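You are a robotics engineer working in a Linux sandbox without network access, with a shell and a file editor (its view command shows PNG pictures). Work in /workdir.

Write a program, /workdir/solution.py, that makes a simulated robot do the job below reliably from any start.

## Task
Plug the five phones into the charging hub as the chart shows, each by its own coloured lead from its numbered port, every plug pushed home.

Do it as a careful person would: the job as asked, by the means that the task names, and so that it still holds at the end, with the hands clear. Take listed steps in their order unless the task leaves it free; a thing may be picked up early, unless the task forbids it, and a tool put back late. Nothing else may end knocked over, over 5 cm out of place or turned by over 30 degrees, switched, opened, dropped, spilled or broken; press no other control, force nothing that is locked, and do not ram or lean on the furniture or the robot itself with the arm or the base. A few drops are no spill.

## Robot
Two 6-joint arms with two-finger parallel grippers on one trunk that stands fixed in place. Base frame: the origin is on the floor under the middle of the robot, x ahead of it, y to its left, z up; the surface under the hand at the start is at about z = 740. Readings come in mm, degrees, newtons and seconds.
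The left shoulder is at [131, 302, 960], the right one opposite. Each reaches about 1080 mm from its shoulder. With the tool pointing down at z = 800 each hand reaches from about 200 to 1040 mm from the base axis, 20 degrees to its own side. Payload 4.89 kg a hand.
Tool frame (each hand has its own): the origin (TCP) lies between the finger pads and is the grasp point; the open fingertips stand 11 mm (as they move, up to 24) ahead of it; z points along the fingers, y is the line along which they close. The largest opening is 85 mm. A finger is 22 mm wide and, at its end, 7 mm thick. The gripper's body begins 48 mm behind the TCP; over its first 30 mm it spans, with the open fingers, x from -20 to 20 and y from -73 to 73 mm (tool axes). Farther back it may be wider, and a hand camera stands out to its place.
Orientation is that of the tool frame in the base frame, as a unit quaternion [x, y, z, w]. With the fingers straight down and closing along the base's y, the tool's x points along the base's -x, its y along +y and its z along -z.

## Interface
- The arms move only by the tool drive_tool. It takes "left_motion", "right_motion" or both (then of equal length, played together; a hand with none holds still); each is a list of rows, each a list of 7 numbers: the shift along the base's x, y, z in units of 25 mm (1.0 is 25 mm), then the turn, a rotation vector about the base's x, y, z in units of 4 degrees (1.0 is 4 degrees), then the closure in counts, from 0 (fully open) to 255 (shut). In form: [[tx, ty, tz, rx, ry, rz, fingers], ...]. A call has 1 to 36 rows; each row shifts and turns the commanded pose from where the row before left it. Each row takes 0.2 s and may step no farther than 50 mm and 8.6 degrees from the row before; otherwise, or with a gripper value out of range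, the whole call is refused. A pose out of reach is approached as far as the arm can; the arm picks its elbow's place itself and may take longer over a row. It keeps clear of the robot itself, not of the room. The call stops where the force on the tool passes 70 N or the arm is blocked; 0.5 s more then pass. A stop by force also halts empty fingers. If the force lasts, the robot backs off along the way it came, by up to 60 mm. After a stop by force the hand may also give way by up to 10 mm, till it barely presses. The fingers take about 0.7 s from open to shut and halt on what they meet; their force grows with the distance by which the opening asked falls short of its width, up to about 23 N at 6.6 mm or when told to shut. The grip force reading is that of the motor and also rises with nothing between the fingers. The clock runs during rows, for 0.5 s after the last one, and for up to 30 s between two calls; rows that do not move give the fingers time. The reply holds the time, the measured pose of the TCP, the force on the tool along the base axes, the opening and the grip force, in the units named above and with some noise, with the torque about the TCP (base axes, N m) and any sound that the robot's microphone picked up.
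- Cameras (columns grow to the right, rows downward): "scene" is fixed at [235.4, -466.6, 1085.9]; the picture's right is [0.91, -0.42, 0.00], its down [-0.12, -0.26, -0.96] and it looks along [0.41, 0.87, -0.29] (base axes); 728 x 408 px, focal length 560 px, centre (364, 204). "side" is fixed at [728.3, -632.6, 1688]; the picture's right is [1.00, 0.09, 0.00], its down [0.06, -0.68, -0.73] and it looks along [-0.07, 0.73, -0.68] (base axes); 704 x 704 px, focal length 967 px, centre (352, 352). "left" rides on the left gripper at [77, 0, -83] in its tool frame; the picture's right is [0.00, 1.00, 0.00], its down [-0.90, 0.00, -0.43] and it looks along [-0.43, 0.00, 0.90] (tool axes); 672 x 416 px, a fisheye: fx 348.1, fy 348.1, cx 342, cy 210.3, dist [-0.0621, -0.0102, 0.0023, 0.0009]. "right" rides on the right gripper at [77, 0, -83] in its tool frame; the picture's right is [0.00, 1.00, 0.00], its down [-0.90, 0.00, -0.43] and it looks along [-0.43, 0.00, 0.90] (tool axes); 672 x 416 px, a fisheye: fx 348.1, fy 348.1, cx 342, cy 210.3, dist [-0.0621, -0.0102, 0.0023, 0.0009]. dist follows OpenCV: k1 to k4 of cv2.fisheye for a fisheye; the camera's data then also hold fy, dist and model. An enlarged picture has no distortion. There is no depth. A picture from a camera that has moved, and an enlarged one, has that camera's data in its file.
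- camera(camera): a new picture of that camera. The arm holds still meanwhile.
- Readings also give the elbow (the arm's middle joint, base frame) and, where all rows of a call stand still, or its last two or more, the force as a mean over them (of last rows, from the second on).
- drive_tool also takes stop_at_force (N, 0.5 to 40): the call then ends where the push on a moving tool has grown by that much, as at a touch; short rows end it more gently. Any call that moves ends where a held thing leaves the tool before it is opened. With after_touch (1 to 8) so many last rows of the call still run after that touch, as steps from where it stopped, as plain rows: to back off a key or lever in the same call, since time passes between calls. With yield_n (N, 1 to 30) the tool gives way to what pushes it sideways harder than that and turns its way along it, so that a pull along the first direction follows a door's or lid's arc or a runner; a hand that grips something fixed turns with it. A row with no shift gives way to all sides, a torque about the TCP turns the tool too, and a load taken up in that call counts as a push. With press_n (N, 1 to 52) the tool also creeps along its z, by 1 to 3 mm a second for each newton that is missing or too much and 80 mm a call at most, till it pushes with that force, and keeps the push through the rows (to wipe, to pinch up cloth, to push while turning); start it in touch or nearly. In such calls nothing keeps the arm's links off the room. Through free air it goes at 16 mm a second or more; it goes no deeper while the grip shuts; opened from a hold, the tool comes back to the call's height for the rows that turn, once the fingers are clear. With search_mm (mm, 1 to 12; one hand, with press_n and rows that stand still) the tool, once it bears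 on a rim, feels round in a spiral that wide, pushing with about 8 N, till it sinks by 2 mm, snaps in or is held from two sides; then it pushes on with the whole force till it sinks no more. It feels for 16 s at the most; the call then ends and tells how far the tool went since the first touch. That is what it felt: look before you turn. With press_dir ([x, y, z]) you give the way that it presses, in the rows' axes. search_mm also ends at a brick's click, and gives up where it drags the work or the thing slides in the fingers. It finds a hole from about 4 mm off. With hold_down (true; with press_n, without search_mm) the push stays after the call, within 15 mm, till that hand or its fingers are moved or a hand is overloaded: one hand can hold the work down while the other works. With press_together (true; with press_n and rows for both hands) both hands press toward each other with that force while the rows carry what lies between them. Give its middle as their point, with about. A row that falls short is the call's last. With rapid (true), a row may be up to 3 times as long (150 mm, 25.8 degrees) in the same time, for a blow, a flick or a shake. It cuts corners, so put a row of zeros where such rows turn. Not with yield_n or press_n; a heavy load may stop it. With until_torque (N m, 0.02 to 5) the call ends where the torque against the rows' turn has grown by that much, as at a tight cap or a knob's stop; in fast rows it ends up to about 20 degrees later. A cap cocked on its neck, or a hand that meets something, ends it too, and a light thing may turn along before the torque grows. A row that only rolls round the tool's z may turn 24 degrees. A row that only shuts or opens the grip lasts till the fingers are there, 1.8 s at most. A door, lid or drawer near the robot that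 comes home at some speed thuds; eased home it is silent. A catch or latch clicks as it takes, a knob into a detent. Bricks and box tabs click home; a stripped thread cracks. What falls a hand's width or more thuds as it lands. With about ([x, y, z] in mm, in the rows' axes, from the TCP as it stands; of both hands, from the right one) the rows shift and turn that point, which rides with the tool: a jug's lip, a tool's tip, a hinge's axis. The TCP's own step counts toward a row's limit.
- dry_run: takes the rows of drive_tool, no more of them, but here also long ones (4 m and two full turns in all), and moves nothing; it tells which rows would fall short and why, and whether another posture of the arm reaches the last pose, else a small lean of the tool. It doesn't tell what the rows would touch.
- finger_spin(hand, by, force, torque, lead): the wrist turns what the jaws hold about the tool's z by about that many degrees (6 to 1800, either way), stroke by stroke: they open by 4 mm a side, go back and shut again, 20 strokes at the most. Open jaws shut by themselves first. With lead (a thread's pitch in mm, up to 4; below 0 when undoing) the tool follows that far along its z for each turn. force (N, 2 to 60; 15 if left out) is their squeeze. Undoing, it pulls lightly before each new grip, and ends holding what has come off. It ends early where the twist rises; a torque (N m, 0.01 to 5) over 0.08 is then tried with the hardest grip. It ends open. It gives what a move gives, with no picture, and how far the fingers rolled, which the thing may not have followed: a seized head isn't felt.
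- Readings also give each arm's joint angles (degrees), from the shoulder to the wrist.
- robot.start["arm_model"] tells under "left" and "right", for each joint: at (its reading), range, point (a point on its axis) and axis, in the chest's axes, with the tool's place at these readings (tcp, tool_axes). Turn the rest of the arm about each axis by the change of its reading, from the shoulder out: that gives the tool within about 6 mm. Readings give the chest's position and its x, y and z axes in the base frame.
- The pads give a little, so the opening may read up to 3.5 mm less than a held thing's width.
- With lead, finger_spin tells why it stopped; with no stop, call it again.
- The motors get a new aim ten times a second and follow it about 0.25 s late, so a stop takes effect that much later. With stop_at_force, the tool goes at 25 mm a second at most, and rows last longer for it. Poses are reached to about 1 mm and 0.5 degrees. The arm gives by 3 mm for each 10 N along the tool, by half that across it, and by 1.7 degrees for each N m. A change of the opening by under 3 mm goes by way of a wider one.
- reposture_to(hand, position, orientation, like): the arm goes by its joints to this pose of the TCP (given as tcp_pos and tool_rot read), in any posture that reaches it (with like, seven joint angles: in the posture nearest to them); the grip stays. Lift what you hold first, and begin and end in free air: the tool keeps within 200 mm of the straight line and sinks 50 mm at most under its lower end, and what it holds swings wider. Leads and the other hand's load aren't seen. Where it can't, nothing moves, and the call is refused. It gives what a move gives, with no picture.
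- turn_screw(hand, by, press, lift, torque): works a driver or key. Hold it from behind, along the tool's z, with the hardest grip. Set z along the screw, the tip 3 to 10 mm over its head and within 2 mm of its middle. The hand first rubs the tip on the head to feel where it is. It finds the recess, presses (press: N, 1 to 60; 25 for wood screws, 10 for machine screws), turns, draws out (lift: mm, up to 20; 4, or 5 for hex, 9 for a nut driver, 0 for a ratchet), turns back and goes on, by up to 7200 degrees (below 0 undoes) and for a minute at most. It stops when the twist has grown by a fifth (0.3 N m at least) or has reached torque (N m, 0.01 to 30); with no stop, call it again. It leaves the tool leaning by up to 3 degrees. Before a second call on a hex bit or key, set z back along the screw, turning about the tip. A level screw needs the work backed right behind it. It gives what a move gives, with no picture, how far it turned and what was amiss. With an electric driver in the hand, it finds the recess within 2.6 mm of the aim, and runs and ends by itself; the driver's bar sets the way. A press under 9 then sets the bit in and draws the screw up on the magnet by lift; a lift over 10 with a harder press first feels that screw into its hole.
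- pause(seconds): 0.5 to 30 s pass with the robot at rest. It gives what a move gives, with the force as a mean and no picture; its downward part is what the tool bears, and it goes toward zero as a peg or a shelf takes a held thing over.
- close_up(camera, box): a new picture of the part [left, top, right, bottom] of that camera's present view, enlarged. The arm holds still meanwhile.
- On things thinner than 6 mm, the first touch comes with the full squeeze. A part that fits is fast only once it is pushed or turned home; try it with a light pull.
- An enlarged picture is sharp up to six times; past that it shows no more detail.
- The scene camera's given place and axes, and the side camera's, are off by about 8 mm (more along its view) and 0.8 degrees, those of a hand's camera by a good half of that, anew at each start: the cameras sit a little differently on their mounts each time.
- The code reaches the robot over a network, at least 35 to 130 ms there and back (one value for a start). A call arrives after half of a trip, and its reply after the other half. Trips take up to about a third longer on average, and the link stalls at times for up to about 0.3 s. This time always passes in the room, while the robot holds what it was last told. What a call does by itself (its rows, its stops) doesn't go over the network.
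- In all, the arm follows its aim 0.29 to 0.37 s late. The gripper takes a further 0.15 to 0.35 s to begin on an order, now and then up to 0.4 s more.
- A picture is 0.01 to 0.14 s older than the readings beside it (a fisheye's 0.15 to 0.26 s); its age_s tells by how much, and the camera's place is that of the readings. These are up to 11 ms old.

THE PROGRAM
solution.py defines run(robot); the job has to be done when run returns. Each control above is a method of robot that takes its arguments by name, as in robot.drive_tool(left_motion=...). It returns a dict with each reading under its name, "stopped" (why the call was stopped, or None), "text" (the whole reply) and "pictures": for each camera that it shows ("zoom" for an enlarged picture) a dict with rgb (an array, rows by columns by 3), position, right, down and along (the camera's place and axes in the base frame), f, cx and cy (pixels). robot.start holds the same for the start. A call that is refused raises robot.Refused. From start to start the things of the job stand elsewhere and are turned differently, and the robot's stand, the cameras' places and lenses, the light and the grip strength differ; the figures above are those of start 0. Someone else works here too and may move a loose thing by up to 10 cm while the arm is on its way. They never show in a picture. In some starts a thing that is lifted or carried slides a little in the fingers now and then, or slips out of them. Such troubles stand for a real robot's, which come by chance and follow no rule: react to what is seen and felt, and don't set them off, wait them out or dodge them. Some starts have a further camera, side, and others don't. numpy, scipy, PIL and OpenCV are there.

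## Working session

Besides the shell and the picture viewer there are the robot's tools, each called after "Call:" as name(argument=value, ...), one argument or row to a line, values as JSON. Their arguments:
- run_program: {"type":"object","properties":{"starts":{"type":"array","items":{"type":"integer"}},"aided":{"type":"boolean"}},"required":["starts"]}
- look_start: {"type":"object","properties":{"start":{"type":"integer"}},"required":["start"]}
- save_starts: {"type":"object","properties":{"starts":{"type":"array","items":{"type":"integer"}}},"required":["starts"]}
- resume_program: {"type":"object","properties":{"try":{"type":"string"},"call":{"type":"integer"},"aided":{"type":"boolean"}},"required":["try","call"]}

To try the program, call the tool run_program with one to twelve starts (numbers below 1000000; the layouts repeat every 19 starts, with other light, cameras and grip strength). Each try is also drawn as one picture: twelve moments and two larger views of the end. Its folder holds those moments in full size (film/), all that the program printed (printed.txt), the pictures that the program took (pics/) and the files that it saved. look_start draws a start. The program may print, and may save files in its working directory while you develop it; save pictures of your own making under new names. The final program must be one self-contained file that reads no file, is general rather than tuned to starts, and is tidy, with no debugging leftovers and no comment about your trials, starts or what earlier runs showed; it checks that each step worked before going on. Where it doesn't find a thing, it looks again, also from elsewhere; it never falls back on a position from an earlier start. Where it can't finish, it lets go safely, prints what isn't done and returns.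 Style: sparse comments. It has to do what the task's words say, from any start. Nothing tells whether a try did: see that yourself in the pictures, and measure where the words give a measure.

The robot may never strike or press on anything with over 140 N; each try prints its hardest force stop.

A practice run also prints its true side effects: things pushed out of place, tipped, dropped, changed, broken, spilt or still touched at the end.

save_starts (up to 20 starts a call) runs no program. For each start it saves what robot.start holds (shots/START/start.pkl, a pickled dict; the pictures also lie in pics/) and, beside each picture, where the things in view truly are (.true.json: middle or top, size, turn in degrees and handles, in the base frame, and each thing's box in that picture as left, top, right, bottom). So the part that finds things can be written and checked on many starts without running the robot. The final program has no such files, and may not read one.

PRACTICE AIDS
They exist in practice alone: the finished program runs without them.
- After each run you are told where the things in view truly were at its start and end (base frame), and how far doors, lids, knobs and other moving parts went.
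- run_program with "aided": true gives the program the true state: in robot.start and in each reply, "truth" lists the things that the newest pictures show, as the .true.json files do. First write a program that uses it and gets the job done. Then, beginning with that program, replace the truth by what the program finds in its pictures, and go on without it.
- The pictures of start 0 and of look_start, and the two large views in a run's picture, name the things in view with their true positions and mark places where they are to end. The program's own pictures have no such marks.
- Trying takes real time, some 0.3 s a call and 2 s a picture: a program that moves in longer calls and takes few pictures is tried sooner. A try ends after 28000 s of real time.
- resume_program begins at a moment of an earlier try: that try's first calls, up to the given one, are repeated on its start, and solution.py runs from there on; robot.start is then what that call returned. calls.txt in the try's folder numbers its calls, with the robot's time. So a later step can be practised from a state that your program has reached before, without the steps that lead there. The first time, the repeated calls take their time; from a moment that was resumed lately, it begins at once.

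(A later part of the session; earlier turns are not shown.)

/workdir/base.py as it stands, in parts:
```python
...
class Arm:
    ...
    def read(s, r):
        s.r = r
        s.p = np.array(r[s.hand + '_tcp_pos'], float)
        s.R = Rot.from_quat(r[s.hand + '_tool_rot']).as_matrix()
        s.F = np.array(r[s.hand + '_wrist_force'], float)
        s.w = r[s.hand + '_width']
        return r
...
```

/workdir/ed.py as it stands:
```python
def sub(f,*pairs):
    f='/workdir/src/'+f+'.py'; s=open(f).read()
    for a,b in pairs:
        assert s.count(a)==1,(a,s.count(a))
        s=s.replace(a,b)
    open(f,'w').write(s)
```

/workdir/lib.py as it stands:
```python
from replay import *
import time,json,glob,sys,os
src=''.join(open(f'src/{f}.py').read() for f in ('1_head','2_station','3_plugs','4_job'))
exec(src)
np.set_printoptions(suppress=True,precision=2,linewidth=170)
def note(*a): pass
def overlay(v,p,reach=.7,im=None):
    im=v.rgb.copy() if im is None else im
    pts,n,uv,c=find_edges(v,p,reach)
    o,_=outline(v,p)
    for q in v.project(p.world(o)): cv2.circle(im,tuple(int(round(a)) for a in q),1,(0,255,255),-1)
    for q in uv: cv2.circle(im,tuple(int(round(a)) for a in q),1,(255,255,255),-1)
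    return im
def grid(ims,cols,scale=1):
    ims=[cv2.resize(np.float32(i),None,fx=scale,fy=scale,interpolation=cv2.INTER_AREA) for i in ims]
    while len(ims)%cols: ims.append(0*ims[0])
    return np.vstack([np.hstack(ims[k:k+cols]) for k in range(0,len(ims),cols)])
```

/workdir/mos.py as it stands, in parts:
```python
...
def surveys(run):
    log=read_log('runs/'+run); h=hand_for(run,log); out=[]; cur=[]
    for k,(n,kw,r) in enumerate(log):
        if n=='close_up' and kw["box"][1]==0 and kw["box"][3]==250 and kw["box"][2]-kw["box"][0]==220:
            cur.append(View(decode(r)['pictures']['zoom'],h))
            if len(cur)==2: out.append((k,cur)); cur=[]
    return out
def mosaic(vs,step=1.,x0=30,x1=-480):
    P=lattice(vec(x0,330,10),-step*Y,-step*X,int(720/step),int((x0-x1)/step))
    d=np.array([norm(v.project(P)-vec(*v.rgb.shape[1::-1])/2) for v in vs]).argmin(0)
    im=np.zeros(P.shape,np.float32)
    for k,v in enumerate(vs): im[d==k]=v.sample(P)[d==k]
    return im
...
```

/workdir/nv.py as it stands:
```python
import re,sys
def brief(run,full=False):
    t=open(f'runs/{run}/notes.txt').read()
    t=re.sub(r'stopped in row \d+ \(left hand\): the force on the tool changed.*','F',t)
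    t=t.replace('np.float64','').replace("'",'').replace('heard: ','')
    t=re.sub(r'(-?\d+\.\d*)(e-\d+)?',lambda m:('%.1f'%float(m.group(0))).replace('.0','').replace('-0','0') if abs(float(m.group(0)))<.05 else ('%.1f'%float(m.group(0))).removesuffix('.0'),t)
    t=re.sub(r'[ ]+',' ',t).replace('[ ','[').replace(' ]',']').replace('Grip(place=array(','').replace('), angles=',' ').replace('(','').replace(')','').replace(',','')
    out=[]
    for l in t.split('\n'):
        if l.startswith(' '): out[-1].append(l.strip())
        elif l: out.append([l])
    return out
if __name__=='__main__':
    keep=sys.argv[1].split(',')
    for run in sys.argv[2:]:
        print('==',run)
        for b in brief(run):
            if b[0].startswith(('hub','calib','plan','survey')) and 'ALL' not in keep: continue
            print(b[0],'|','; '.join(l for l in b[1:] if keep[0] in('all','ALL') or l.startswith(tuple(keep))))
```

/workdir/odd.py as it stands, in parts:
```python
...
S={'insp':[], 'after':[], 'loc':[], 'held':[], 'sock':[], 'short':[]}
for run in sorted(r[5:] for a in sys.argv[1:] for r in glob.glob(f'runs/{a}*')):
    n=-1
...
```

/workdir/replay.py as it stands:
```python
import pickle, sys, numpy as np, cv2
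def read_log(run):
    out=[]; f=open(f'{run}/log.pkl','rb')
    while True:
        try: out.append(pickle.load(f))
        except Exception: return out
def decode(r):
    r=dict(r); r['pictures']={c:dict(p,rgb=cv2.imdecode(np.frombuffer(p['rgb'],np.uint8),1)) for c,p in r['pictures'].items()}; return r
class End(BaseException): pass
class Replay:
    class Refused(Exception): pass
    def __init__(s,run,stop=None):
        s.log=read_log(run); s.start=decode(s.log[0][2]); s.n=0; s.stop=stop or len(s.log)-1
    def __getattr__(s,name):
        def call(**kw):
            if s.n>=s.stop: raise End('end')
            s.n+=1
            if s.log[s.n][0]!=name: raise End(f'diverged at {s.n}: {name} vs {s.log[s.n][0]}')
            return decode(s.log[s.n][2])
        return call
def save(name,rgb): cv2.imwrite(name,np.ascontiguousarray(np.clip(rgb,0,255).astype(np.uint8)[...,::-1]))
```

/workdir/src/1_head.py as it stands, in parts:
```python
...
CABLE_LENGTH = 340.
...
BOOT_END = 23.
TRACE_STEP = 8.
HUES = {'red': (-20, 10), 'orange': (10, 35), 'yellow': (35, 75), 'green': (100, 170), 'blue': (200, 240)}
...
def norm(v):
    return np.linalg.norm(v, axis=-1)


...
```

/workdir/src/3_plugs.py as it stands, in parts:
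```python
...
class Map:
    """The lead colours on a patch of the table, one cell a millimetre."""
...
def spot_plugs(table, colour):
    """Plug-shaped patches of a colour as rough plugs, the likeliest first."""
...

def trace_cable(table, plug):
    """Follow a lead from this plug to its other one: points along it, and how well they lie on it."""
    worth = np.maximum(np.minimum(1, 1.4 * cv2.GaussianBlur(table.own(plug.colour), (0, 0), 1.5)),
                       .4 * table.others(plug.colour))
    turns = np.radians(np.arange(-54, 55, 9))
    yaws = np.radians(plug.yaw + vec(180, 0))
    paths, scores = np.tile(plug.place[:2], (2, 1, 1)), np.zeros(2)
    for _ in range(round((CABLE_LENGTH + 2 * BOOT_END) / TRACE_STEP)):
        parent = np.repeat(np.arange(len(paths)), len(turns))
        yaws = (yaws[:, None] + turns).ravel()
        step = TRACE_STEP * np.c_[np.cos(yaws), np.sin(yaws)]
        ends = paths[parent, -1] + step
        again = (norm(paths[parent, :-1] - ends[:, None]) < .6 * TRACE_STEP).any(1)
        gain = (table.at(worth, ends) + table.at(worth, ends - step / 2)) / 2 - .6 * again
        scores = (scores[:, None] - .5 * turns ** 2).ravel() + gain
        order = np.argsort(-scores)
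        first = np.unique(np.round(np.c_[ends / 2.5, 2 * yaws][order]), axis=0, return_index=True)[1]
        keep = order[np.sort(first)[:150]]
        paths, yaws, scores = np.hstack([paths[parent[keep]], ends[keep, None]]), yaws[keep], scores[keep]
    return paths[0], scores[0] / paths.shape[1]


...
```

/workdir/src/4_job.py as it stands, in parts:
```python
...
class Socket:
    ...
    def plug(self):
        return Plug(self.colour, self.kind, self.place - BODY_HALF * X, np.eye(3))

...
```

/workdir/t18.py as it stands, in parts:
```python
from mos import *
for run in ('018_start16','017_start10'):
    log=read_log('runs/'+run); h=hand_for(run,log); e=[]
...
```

```bash
cd /workdir; rm -rf runs/*/pics; python3 nv.py all 019_start4000 | sed -E 's/; (guess|aligned|down|option) [^;]*//g' | awk '/FAULT swapped/{f=1} f' | cut -c1-520 | head -24; python3 mos.py 019_start4000 "range(12,48)" 3; grep -c survey runs/019_start4000/notes.txt
```

```text
FAULT swapped | 
shift orange 24 [-355.1 -137.1 -0.3] 60 0 0 opening=20 [-390 -195.1 0] 0 t 642.9 call 264 | down [-1.2 0.3 1.4] [0 -0.4 0.4] None; width 2.6; carried True [-390.3 -195.4 31.6] 2.6 [0.7 0.5 -0.3] None
take orange [-237 -143.1 4] t 701.6 call 280 | located narrow [-234.5 -143.4 4.2] [0.3 -0.3 -0.7] 0.9; grip [-237.5 -143.4 0] 0.3 -0.3 0 opening=22.5; width 12.3; held [3.5 0 -21.1] [-0.1 -0.5 0] 1 w 12.3; held [3.3 -0.1 -21] [-0.1 -1.6 0] 0.9 w 12.3; socket [0.8 0.1 0] 0.9; pushed: short -1.1 [-14.7 0.5 20.5] [-2 -0.3 -0.9] snap F; seated the orange lead in its phone [0.4 1 0] [-0.2 0.1 0] 0.6
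take orange [-44 -323.1 4] t 749.4 call 304 | located wide [-41.3 -322.6 4.2] [40.7 0.5 0] 0.7; grip None
shift orange 9 [-113.2 -322.9 -0.3] -14 0 0 opening=20 [-270 -255.1 0] 60 t 765.1 call 313 | down [0.4 0.4 1] [-0.2 -0.3 -0.4] None; width 2.1; carried False [-155.2 -296.1 152.3] 2.1 [1.5 -0.1 -0.6] F
check the orange lead in its phone 323 | seated the orange lead in its phone [0 0 0] [0 0 0] 0; seated the orange lead in its phone [-10 0 0] [0 0 0] 0; seated the orange lead in its phone [-20 0 0] [0 0 0] 0; seated the orange lead in its phone [0 0 0] [0 0 0] 0; seated the orange lead in its phone [-10 0 0] [0 0 0] 0; seated the orange lead in its phone [-20 0 0] [0 0 0] 0; seated the orange lead in its phone [0 0 0] [0 0 0] 0; seated the orange lead in its phone [-10 0 0] [0 0 0] 0; seated the orange lead in its
take orange [-86 -315.1 4] t 807.5 call 332 | located narrow [-85.9 -314 9.2] [-4.1 14.3 1.2] 0.8; grip [-88.8 -313.8 1.7] -4.1 12 0 opening=22.5; width 12.1; held [4.2 0.1 -20.9] [0 7.5 -0.1] 0.7 w 12.1; held [4.3 -0.2 -20.6] [0 13.9 -0.1] 0.9 w 12.1; failed 12.1 None; lay down [-90 -325.1 24] 0
shift orange 16 [-197.3 -353.2 -0.3] 81 0 0 opening=20 [-390 -195.1 0] 0 t 847.8 call 354 | down [-0.2 -0.7 -0.4] [0.1 0.1 2.2] None; width 2.2; carried True [-389.4 -195.3 32] 1.9 [0.8 -0.1 1] None
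take orange [-260 -188.1 4] t 912.2 call 369 | located narrow [-256.7 -187 8.1] [-0.9 -4.3 2.6] 0.8; grip [-259.7 -187  1.4] -0.9 -4.3 0 opening=22.7; width 12.2; held [2.7 -0.3 -17.8] [0.1 -0.6 0] 0.9 w 12.2; failed 12.2 F; lay down [-150 -265.1 24] 0
shift orange 26 [-259  -242.6 -0.3] 153 0 0 opening=20 [-390 -195.1 0] 0 t 954.4 call 392 | down [0.1 0.1 0.1] [0.9 -0.1 0.2] None; width 2; carried True [-390.7 -195.7 31.5] 2 [-0.3 0.7 0.6] None
take orange [-324 -249.1 4] t 1008.1 call 406 | located narrow [-321.1 -246.3 8.3] [-44.9 -24.4 1.3] 0.8; grip None
shift yellow 34 [-403.7 41.1 -0.3] 170 0 0 opening=20 [-390 -105.1 0] 0 t 1023.1 call 415 | down [3.4 -0.4 21.5] [0.1 -0.2 0.1] None
shift orange 24 [-376  -103.6 -0.3] -103 0 0 opening=20 [-390 -195.1 0] 0 t 1047.9 call 432 | down [0.7 0.3 1.1] [-0.1 -0.1 0] None; width 0
take orange [-326 -249.1 4] t 1067.8 call 442 | located narrow [-321.3 -246.4 8.2] [-44.9 -24.1 1.6] 0.8; grip None
shift yellow 34 [-423.6 -37.8 -0.3] 174.5 0 0 opening=20 [-420 -85.1 0] 0 t 1082.8 call 451 | down [2.4 -0.2 22.5] [0.1 0.1 -0.1] None
take yellow [-308 18.9 4] t 1107.8 call 468 | located wide [-306.7 18.6 4.2] [-11.6 -0.6 0] 0.8; grip [-309.6 19.3 0] -11.6 -0.6 0 opening=26; width 15.9; held [3.6 0.1 -20.7] [-0.1 -0.3 0] 1 w 15.9; held [3.2 0 -20.7] [-0.1 1.5 -0.1] 1 w 15.9; socket [0.4 0.1 0] 0.8; pushed: short 0.1 [-14.6 0.5 21.3] [-1.7 -0.2 0.1] snap F; seated the yellow lead in port 3 [0.1 0.3 -0.1] [-0.2 0 -0.1] 1
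FAULT backwards | 
shift yellow 8 [-260  -50.7 -0.3] -120 0 0 opening=20 [-255 -59.9 0] -175 t 1154.8 call 491 | down [0.5 0.8 0] [0.3 -0.3 -0.6] None; width 2.8; carried True [-254 -59.5 32.9] 2.8 [-1.2 -0.6 0.1] None
take yellow [-309 -79.1 4] t 1189.1 call 504 | located narrow [-307.7 -78.8 4] [-148.2 -4.2 -1.4] 0.8; grip [-305.1 -77.2 0] -148.2 -4.2 0 opening=22.6; width 12.6; held [2.6 0.3 -21.8] [-0.1 -0.7 0] 1 w 12.6; held [3.6 -0.5 -21.7] [-0.1 -0.4 0.1] 0.9 w 12.6; socket [0.6 0.1 0] 0.7; pushed: short -1.3 [-14.6 0.4 21.6] [-1.3 -0.3 -0.3] snap F; seated the yellow lead in its phone [0.4 0.4 0] [-0.3 0.1 0] 0.8
shift orange 16 [-352.1 -225.4 -0.3] -18 0 0 opening=20 [-390 -195.1 0] 0 t 1245.7 call 529 | down [0.2 0 4.7] [-0.6 0.1 2.9] F
take orange [-325 -251.1 4] t 1264 call 538 | located narrow [-321.8 -250.3 5.4] [-49.8 -9 1.9] 0.9; grip [-323.7 -248 0.3] -49.8 -8 0 opening=22.6; width 12.3; held [2.9 0.2 -21.3] [-0.1 -0.5 0] 1 w 12.3; held [3 -0.2 -21.3] [-0.2 -2.3 0.1] 0.9 w 12.3; socket [4.6 1.9 0] 0; pushed: short -9.6 [-6.2 0.3 20.6] [0 -0.1 -0.1] None; seated the orange lead in its phone [3.7 -3.1 -0.1] [3.8 0.1 -0.4] 0.4; seated the orange lead in its phone [3.5 -3 0] [4.1 0 -0.4] 0.4; seated the orange lead in its phone [-20.1 -0.6 0] [
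check the orange lead in its phone 558 | seated the orange lead in its phone [7.7 -2.3 -0.1] [5.9 0.1 -1.8] 0.9
reseat the orange lead in its phone call 560 | down [0 0.4 -0.1] [0.3 0.3 0] None; width 0.1; seated the orange lead in its phone [5.2 5.2 0] [6 0.1 0] 0.4; seated the orange lead in its phone [5.5 5.2 0] [6.1 0.1 -0.1] 0.4; seated the orange lead in its phone [-19.7 0.6 0] [11.2 0 0] 0.1; seated the orange lead in its phone [5.1 -0.7 0] [9.5 0.1 0.1] 0.4; seated the orange lead in its phone [6.8 -0.3 0] [9.6 0.1 0.1] 0.4; seated the orange lead in its phone [-19.4 0.3 0] [12.1 0.1 0] 0.1
shift orange 14 [-55.4 -303.7  -0.3] 78.5 0 0 opening=20 [-390 -195.1 0] 0 t 1332.7 call 574 | down [-0.1 -0.9 1.7] [-0.4 -0.3 -0.9] None; width 3.3; carried True [-391.6 -196.1 30.8] 3.3 [-0.2 -0.4 0.7] None
60
```

View /workdir/v/a.png

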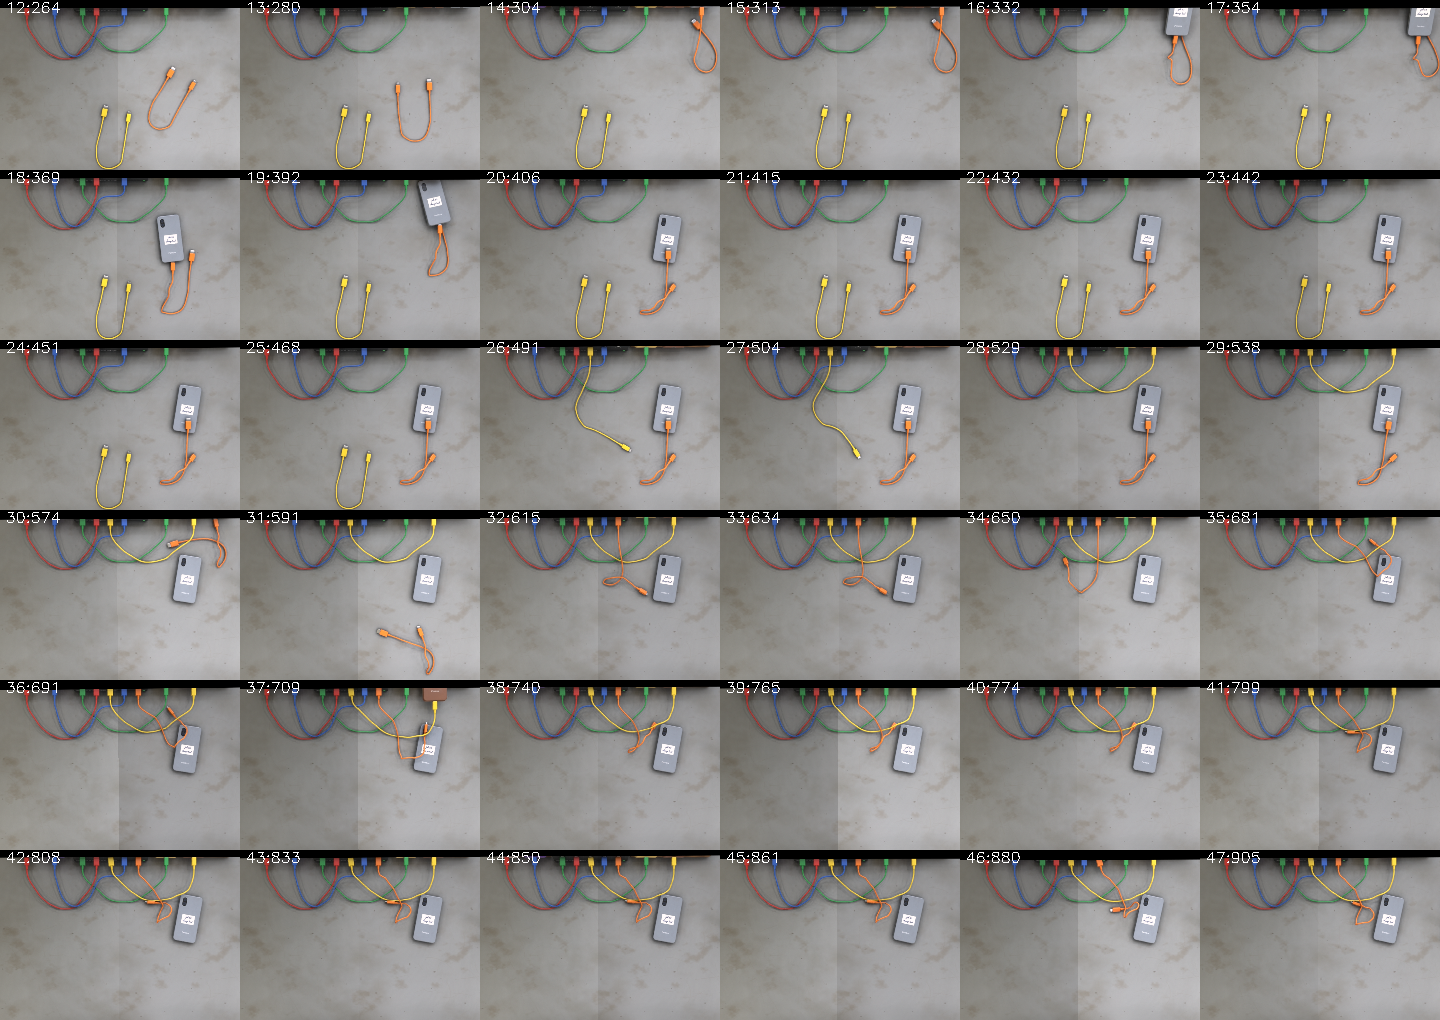

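```bash
cd /workdir; cp -r src src_019; python3 - <<'E'
from ed import sub
sub('3_plugs',("""    for _ in range(round((CABLE_LENGTH + 2 * BOOT_END) / TRACE_STEP)):
""","""    for k in range(round((CABLE_LENGTH + 2 * BOOT_END) / TRACE_STEP)):
        stiffness = 4 if k * TRACE_STEP <= BOOT_END + TRACE_STEP else .5
"""),("scores = (scores[:, None] - .5 * turns ** 2).ravel() + gain","scores = (scores[:, None] - stiffness * turns ** 2).ravel() + gain"))
E
cat > t19.py <<'E'
import sys; from mos import *
import lib
from multiprocessing import Pool
cv2.setNumThreads(1)
old={}
exec(''.join(open(f'src_019/{f}.py').read() for f in ('1_head','2_station','3_plugs')),old)
def one(run):
    out=[]
    for i,(k,vs) in enumerate(surveys(run)):
        if run=='019_start4000' and i>15: break
        t=Map(vs,(-490,-435),(500,850))
        for c in HUES:
            ps=spot_plugs(t,c)
            ps=[p for p in ps if p.place[0]<-28]
            if not ps: continue
            a,sa=trace_cable(t,ps[0]); b,sb=old['trace_cable'](t,ps[0])
            if norm(a-b).max()>14:
                im=mosaic(vs,1.5)
                for line,col in((b,(255,0,255)),(a,(0,255,255))):
                    uv=np.c_[330-line[:,1],30-line[:,0]]/1.5
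                    for q in uv[:12]: cv2.circle(im,tuple(int(x) for x in q),2,col,-1)
                    cv2.circle(im,tuple(int(x) for x in uv[-1]),5,col,1)
                cv2.putText(im,f'{run} {i} {c} {sb:.2f}>{sa:.2f}',(5,330),0,.5,(0,0,0)); out.append(im)
    return out
runs=[r[5:] for a in('018','019','017_start10','017_start6') for r in sorted(glob.glob(f'runs/{a}*'))]
with Pool(2) as p: ims=sum(p.map(one,runs),[])
print(len(ims)); save('v/a.png',grid(ims[:24],4,.75))
E
OMP_NUM_THREADS=1 python3 t19.py
```

```text
168
```

View /workdir/v/a.png

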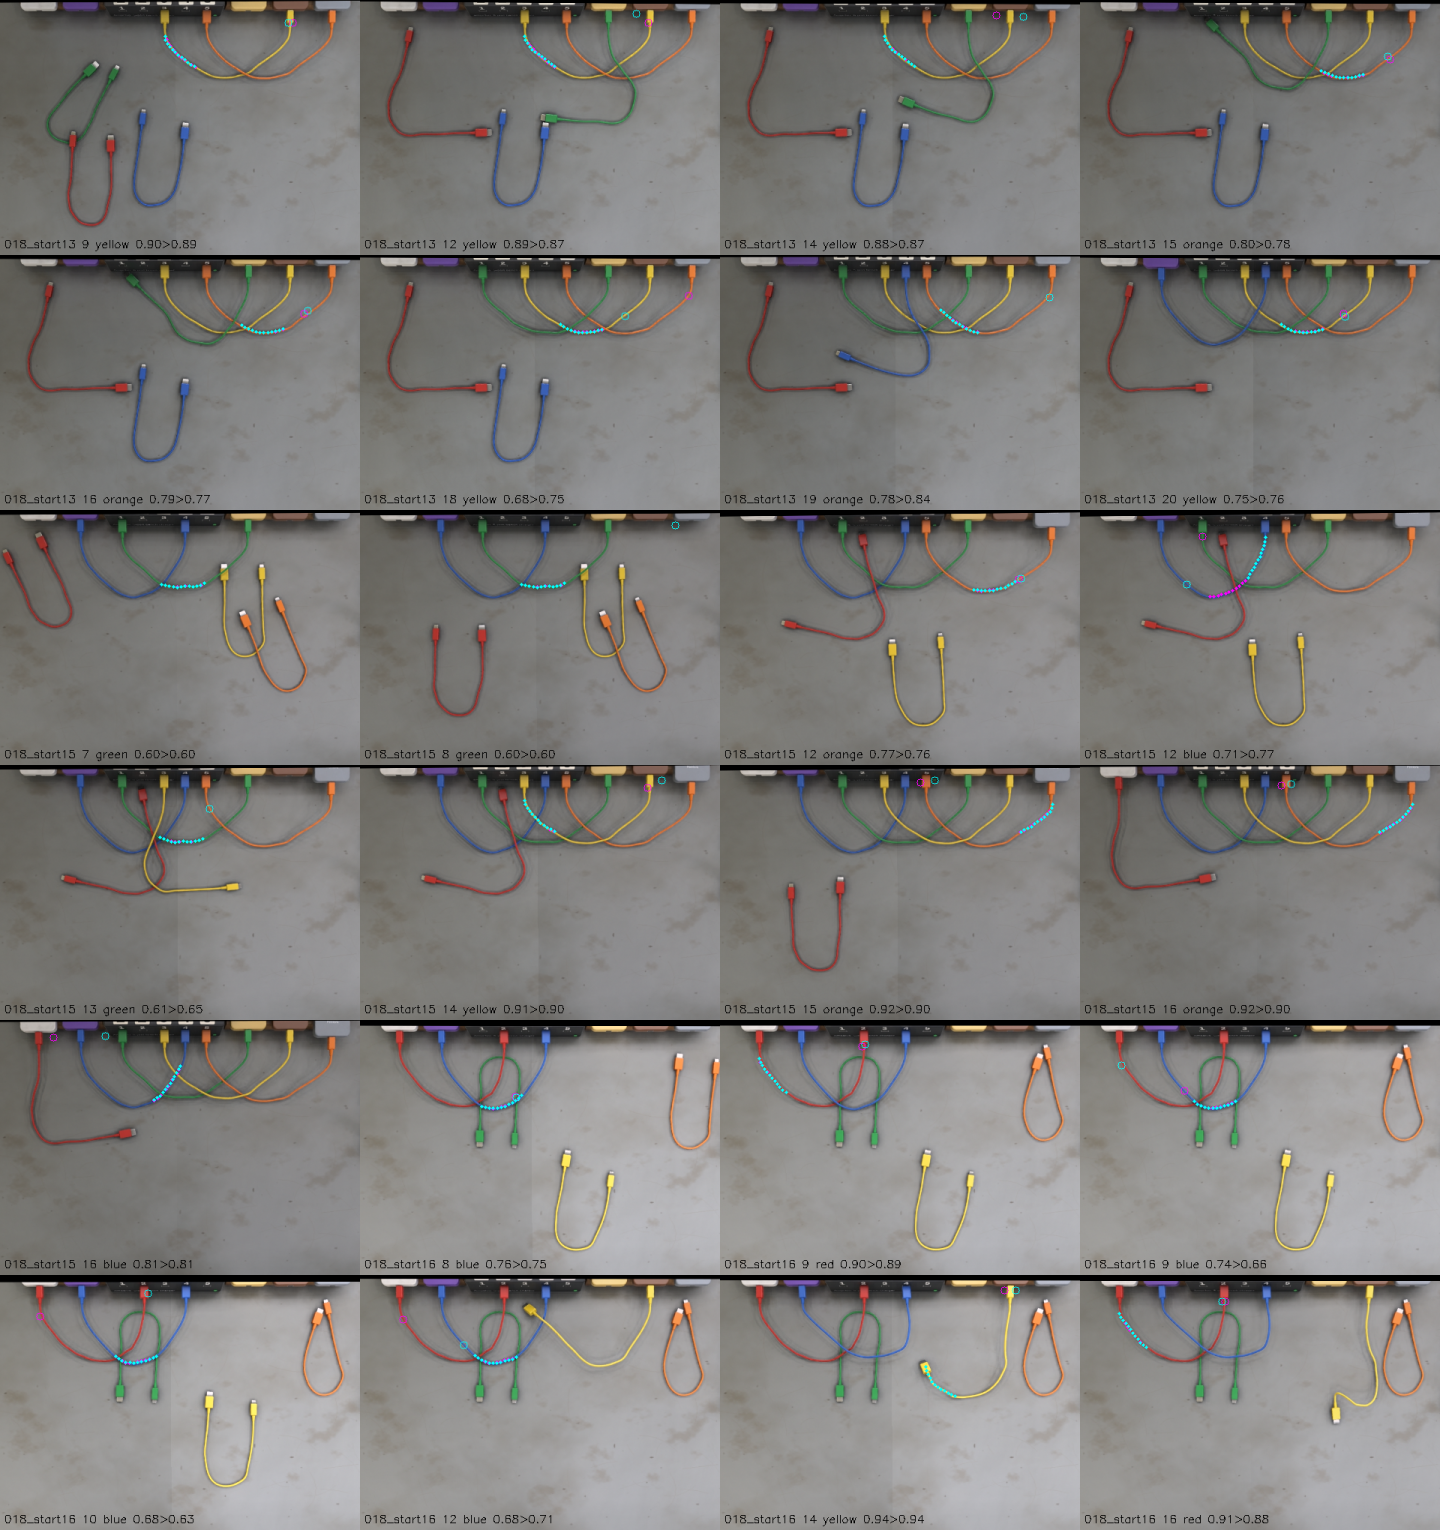

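```bash
cd /workdir; sed -i 's/if p.place\[0\]<-28\]/if p.place[0]<-28 and p.score>.72]/; s/norm(a-b).max()>14/norm(a-b)[:-4].max()>14/' t19.py; OMP_NUM_THREADS=1 python3 t19.py; grep -A6 "survey 313" runs/019_start4000/notes.txt | cut -c1-200
```

```text
6
survey 313
  trace orange 0.95 [184] [21.4, 7.0]
  trace yellow 0.97 [11] [18.7, 14.9]
  option orange crowded 0.0 cost -4.7 [([-44.0, -323.0], 40, 0.83)]
  option yellow crowded 2.0 cost 22.3 [([-308.0, 19.0], -10, 1.0), ([-323.0, -54.0], -10, 0.99)]
shift orange 9 Grip(place=array([-113.25, -322.89,   -0.3 ]), angles=(np.float64(-13.999999999999972), np.float64(-0.0), np.float64(0.0)), opening=20) [-270.  -255.1    0. ] 60.0 t 765.1 call 313
  down [0.38 0.44 0.96] [-0.2 -0.3 -0.4] None
```

View /workdir/v/a.png

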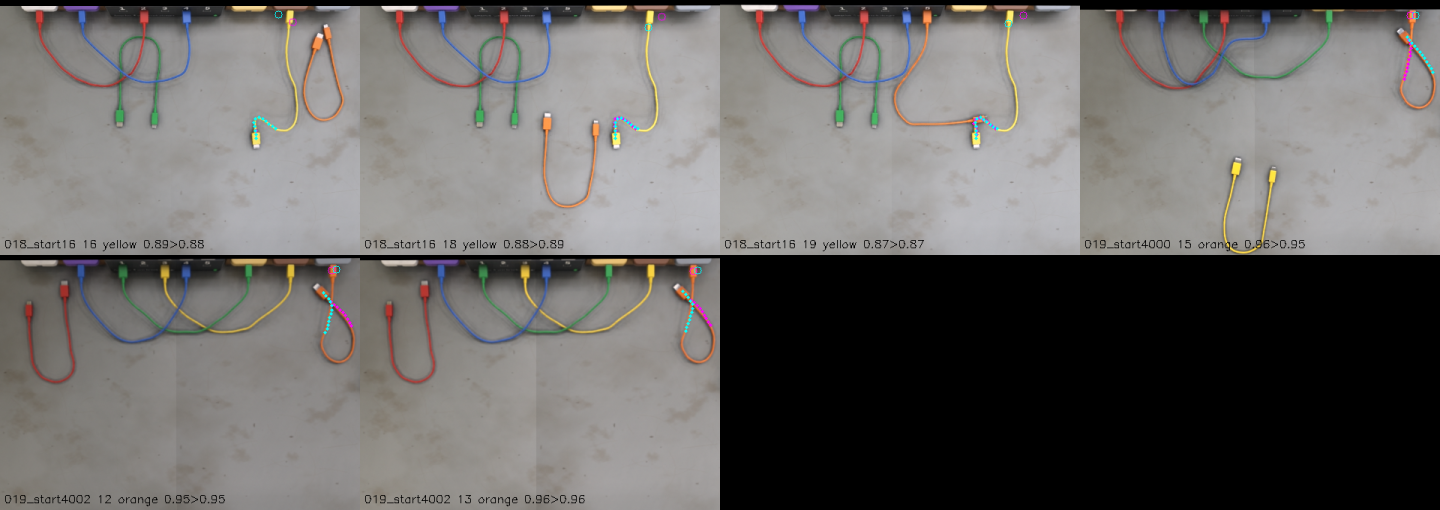

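```bash
cd /workdir; python3 - <<'E'
from ed import sub
sub('3_plugs',("""    for k in range(round((CABLE_LENGTH + 2 * BOOT_END) / TRACE_STEP)):
        stiffness = 4 if k * TRACE_STEP <= BOOT_END + TRACE_STEP else .5
""","""    for _ in range(round((CABLE_LENGTH + 2 * BOOT_END) / TRACE_STEP)):
"""),("scores = (scores[:, None] - stiffness * turns ** 2).ravel() + gain","scores = (scores[:, None] - 2.5 * turns ** 2).ravel() + gain"))
E
sed -i "s/'017_start10','017_start6'/'017','013'/" t19.py; OMP_NUM_THREADS=1 python3 t19.py
```

```text
18
```

View /workdir/v/a.png

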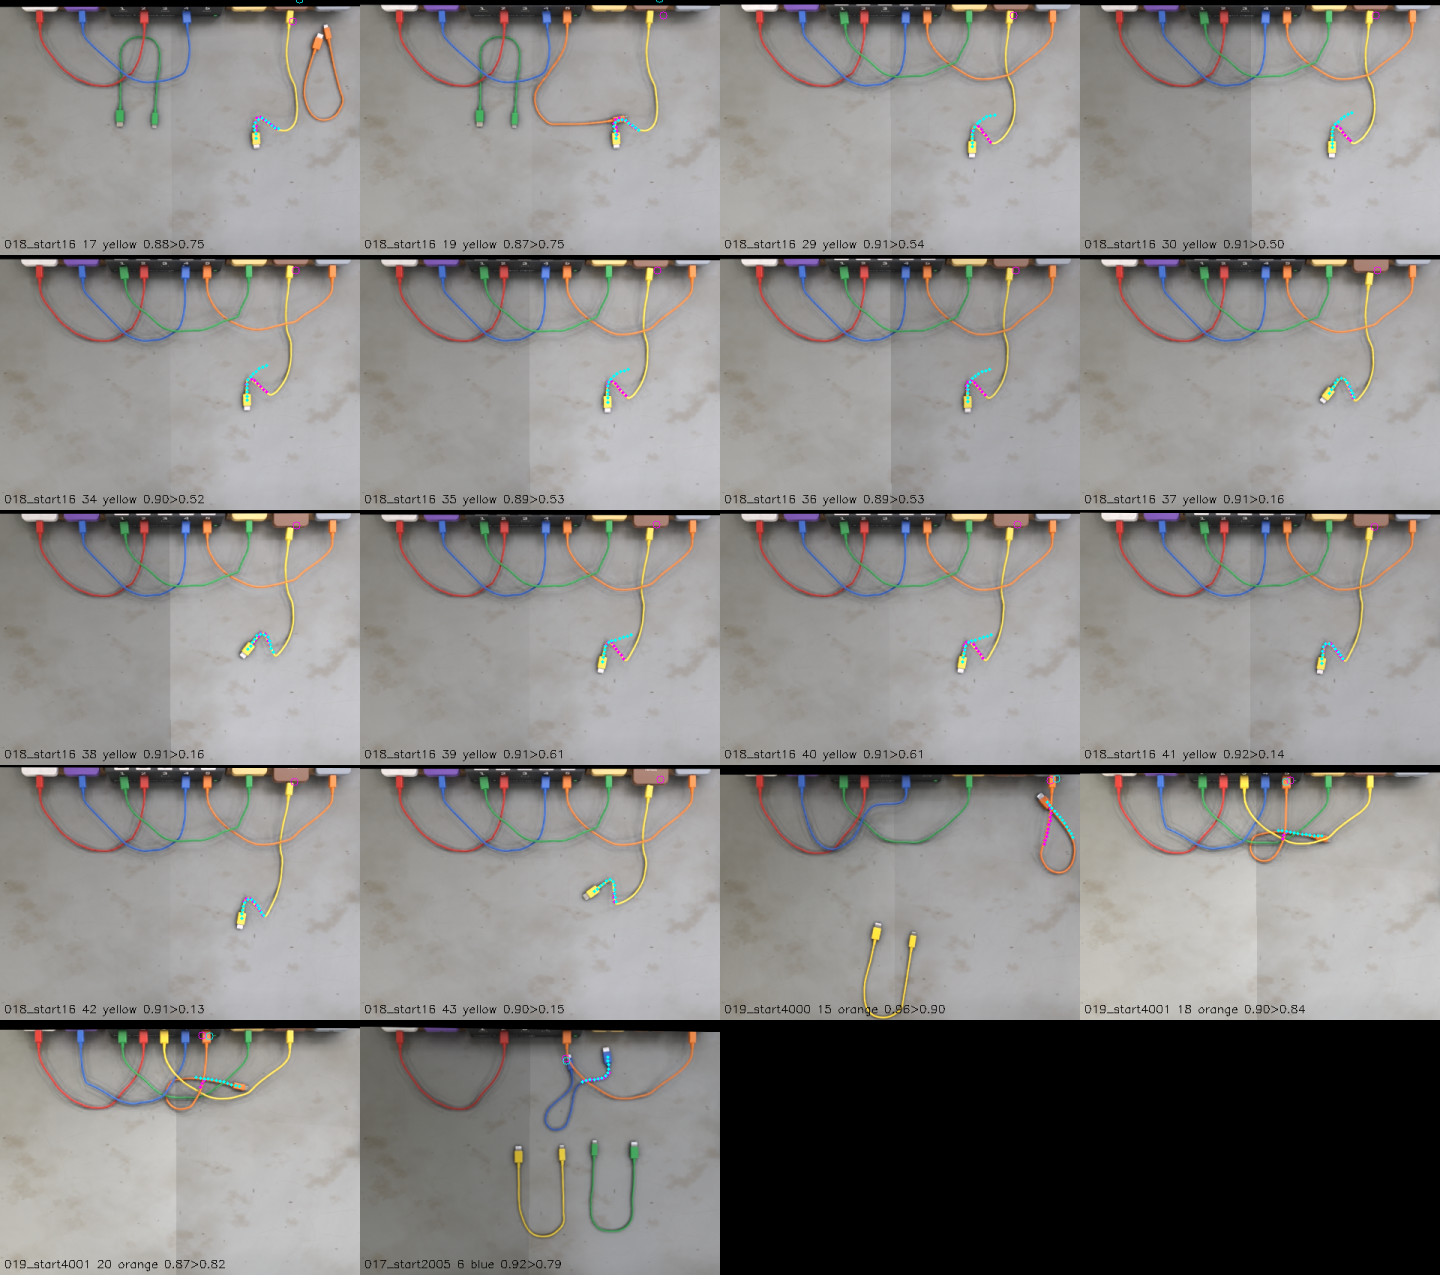

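```bash
cd /workdir; python3 - <<'E'
from ed import sub
sub('3_plugs',("scores = (scores[:, None] - 2.5 * turns ** 2).ravel() + gain","""scores = (scores[:, None] - .5 * turns ** 2).ravel() + gain
        bends = (bends[:, None] + turns ** 2).ravel()"""),
("paths, scores = np.tile(plug.place[:2], (2, 1, 1)), np.zeros(2)","paths, scores, bends = np.tile(plug.place[:2], (2, 1, 1)), np.zeros(2), np.zeros(2)"),
("""        keep = order[np.sort(first)[:150]]
        paths, yaws, scores = np.hstack([paths[parent[keep]], ends[keep, None]]), yaws[keep], scores[keep]
    return paths[0], scores[0] / paths.shape[1]
""","""        keep = order[np.sort(first)[:250]]
        paths = np.hstack([paths[parent[keep]], ends[keep, None]])
        yaws, scores, bends = yaws[keep], scores[keep], bends[keep]
    best = np.argmax(scores - 2 * bends)  # at a crossing the smoother way is the true one
    return paths[best], scores[best] / paths.shape[1]
"""))
E
OMP_NUM_THREADS=1 python3 t19.py
```

```text
2
```

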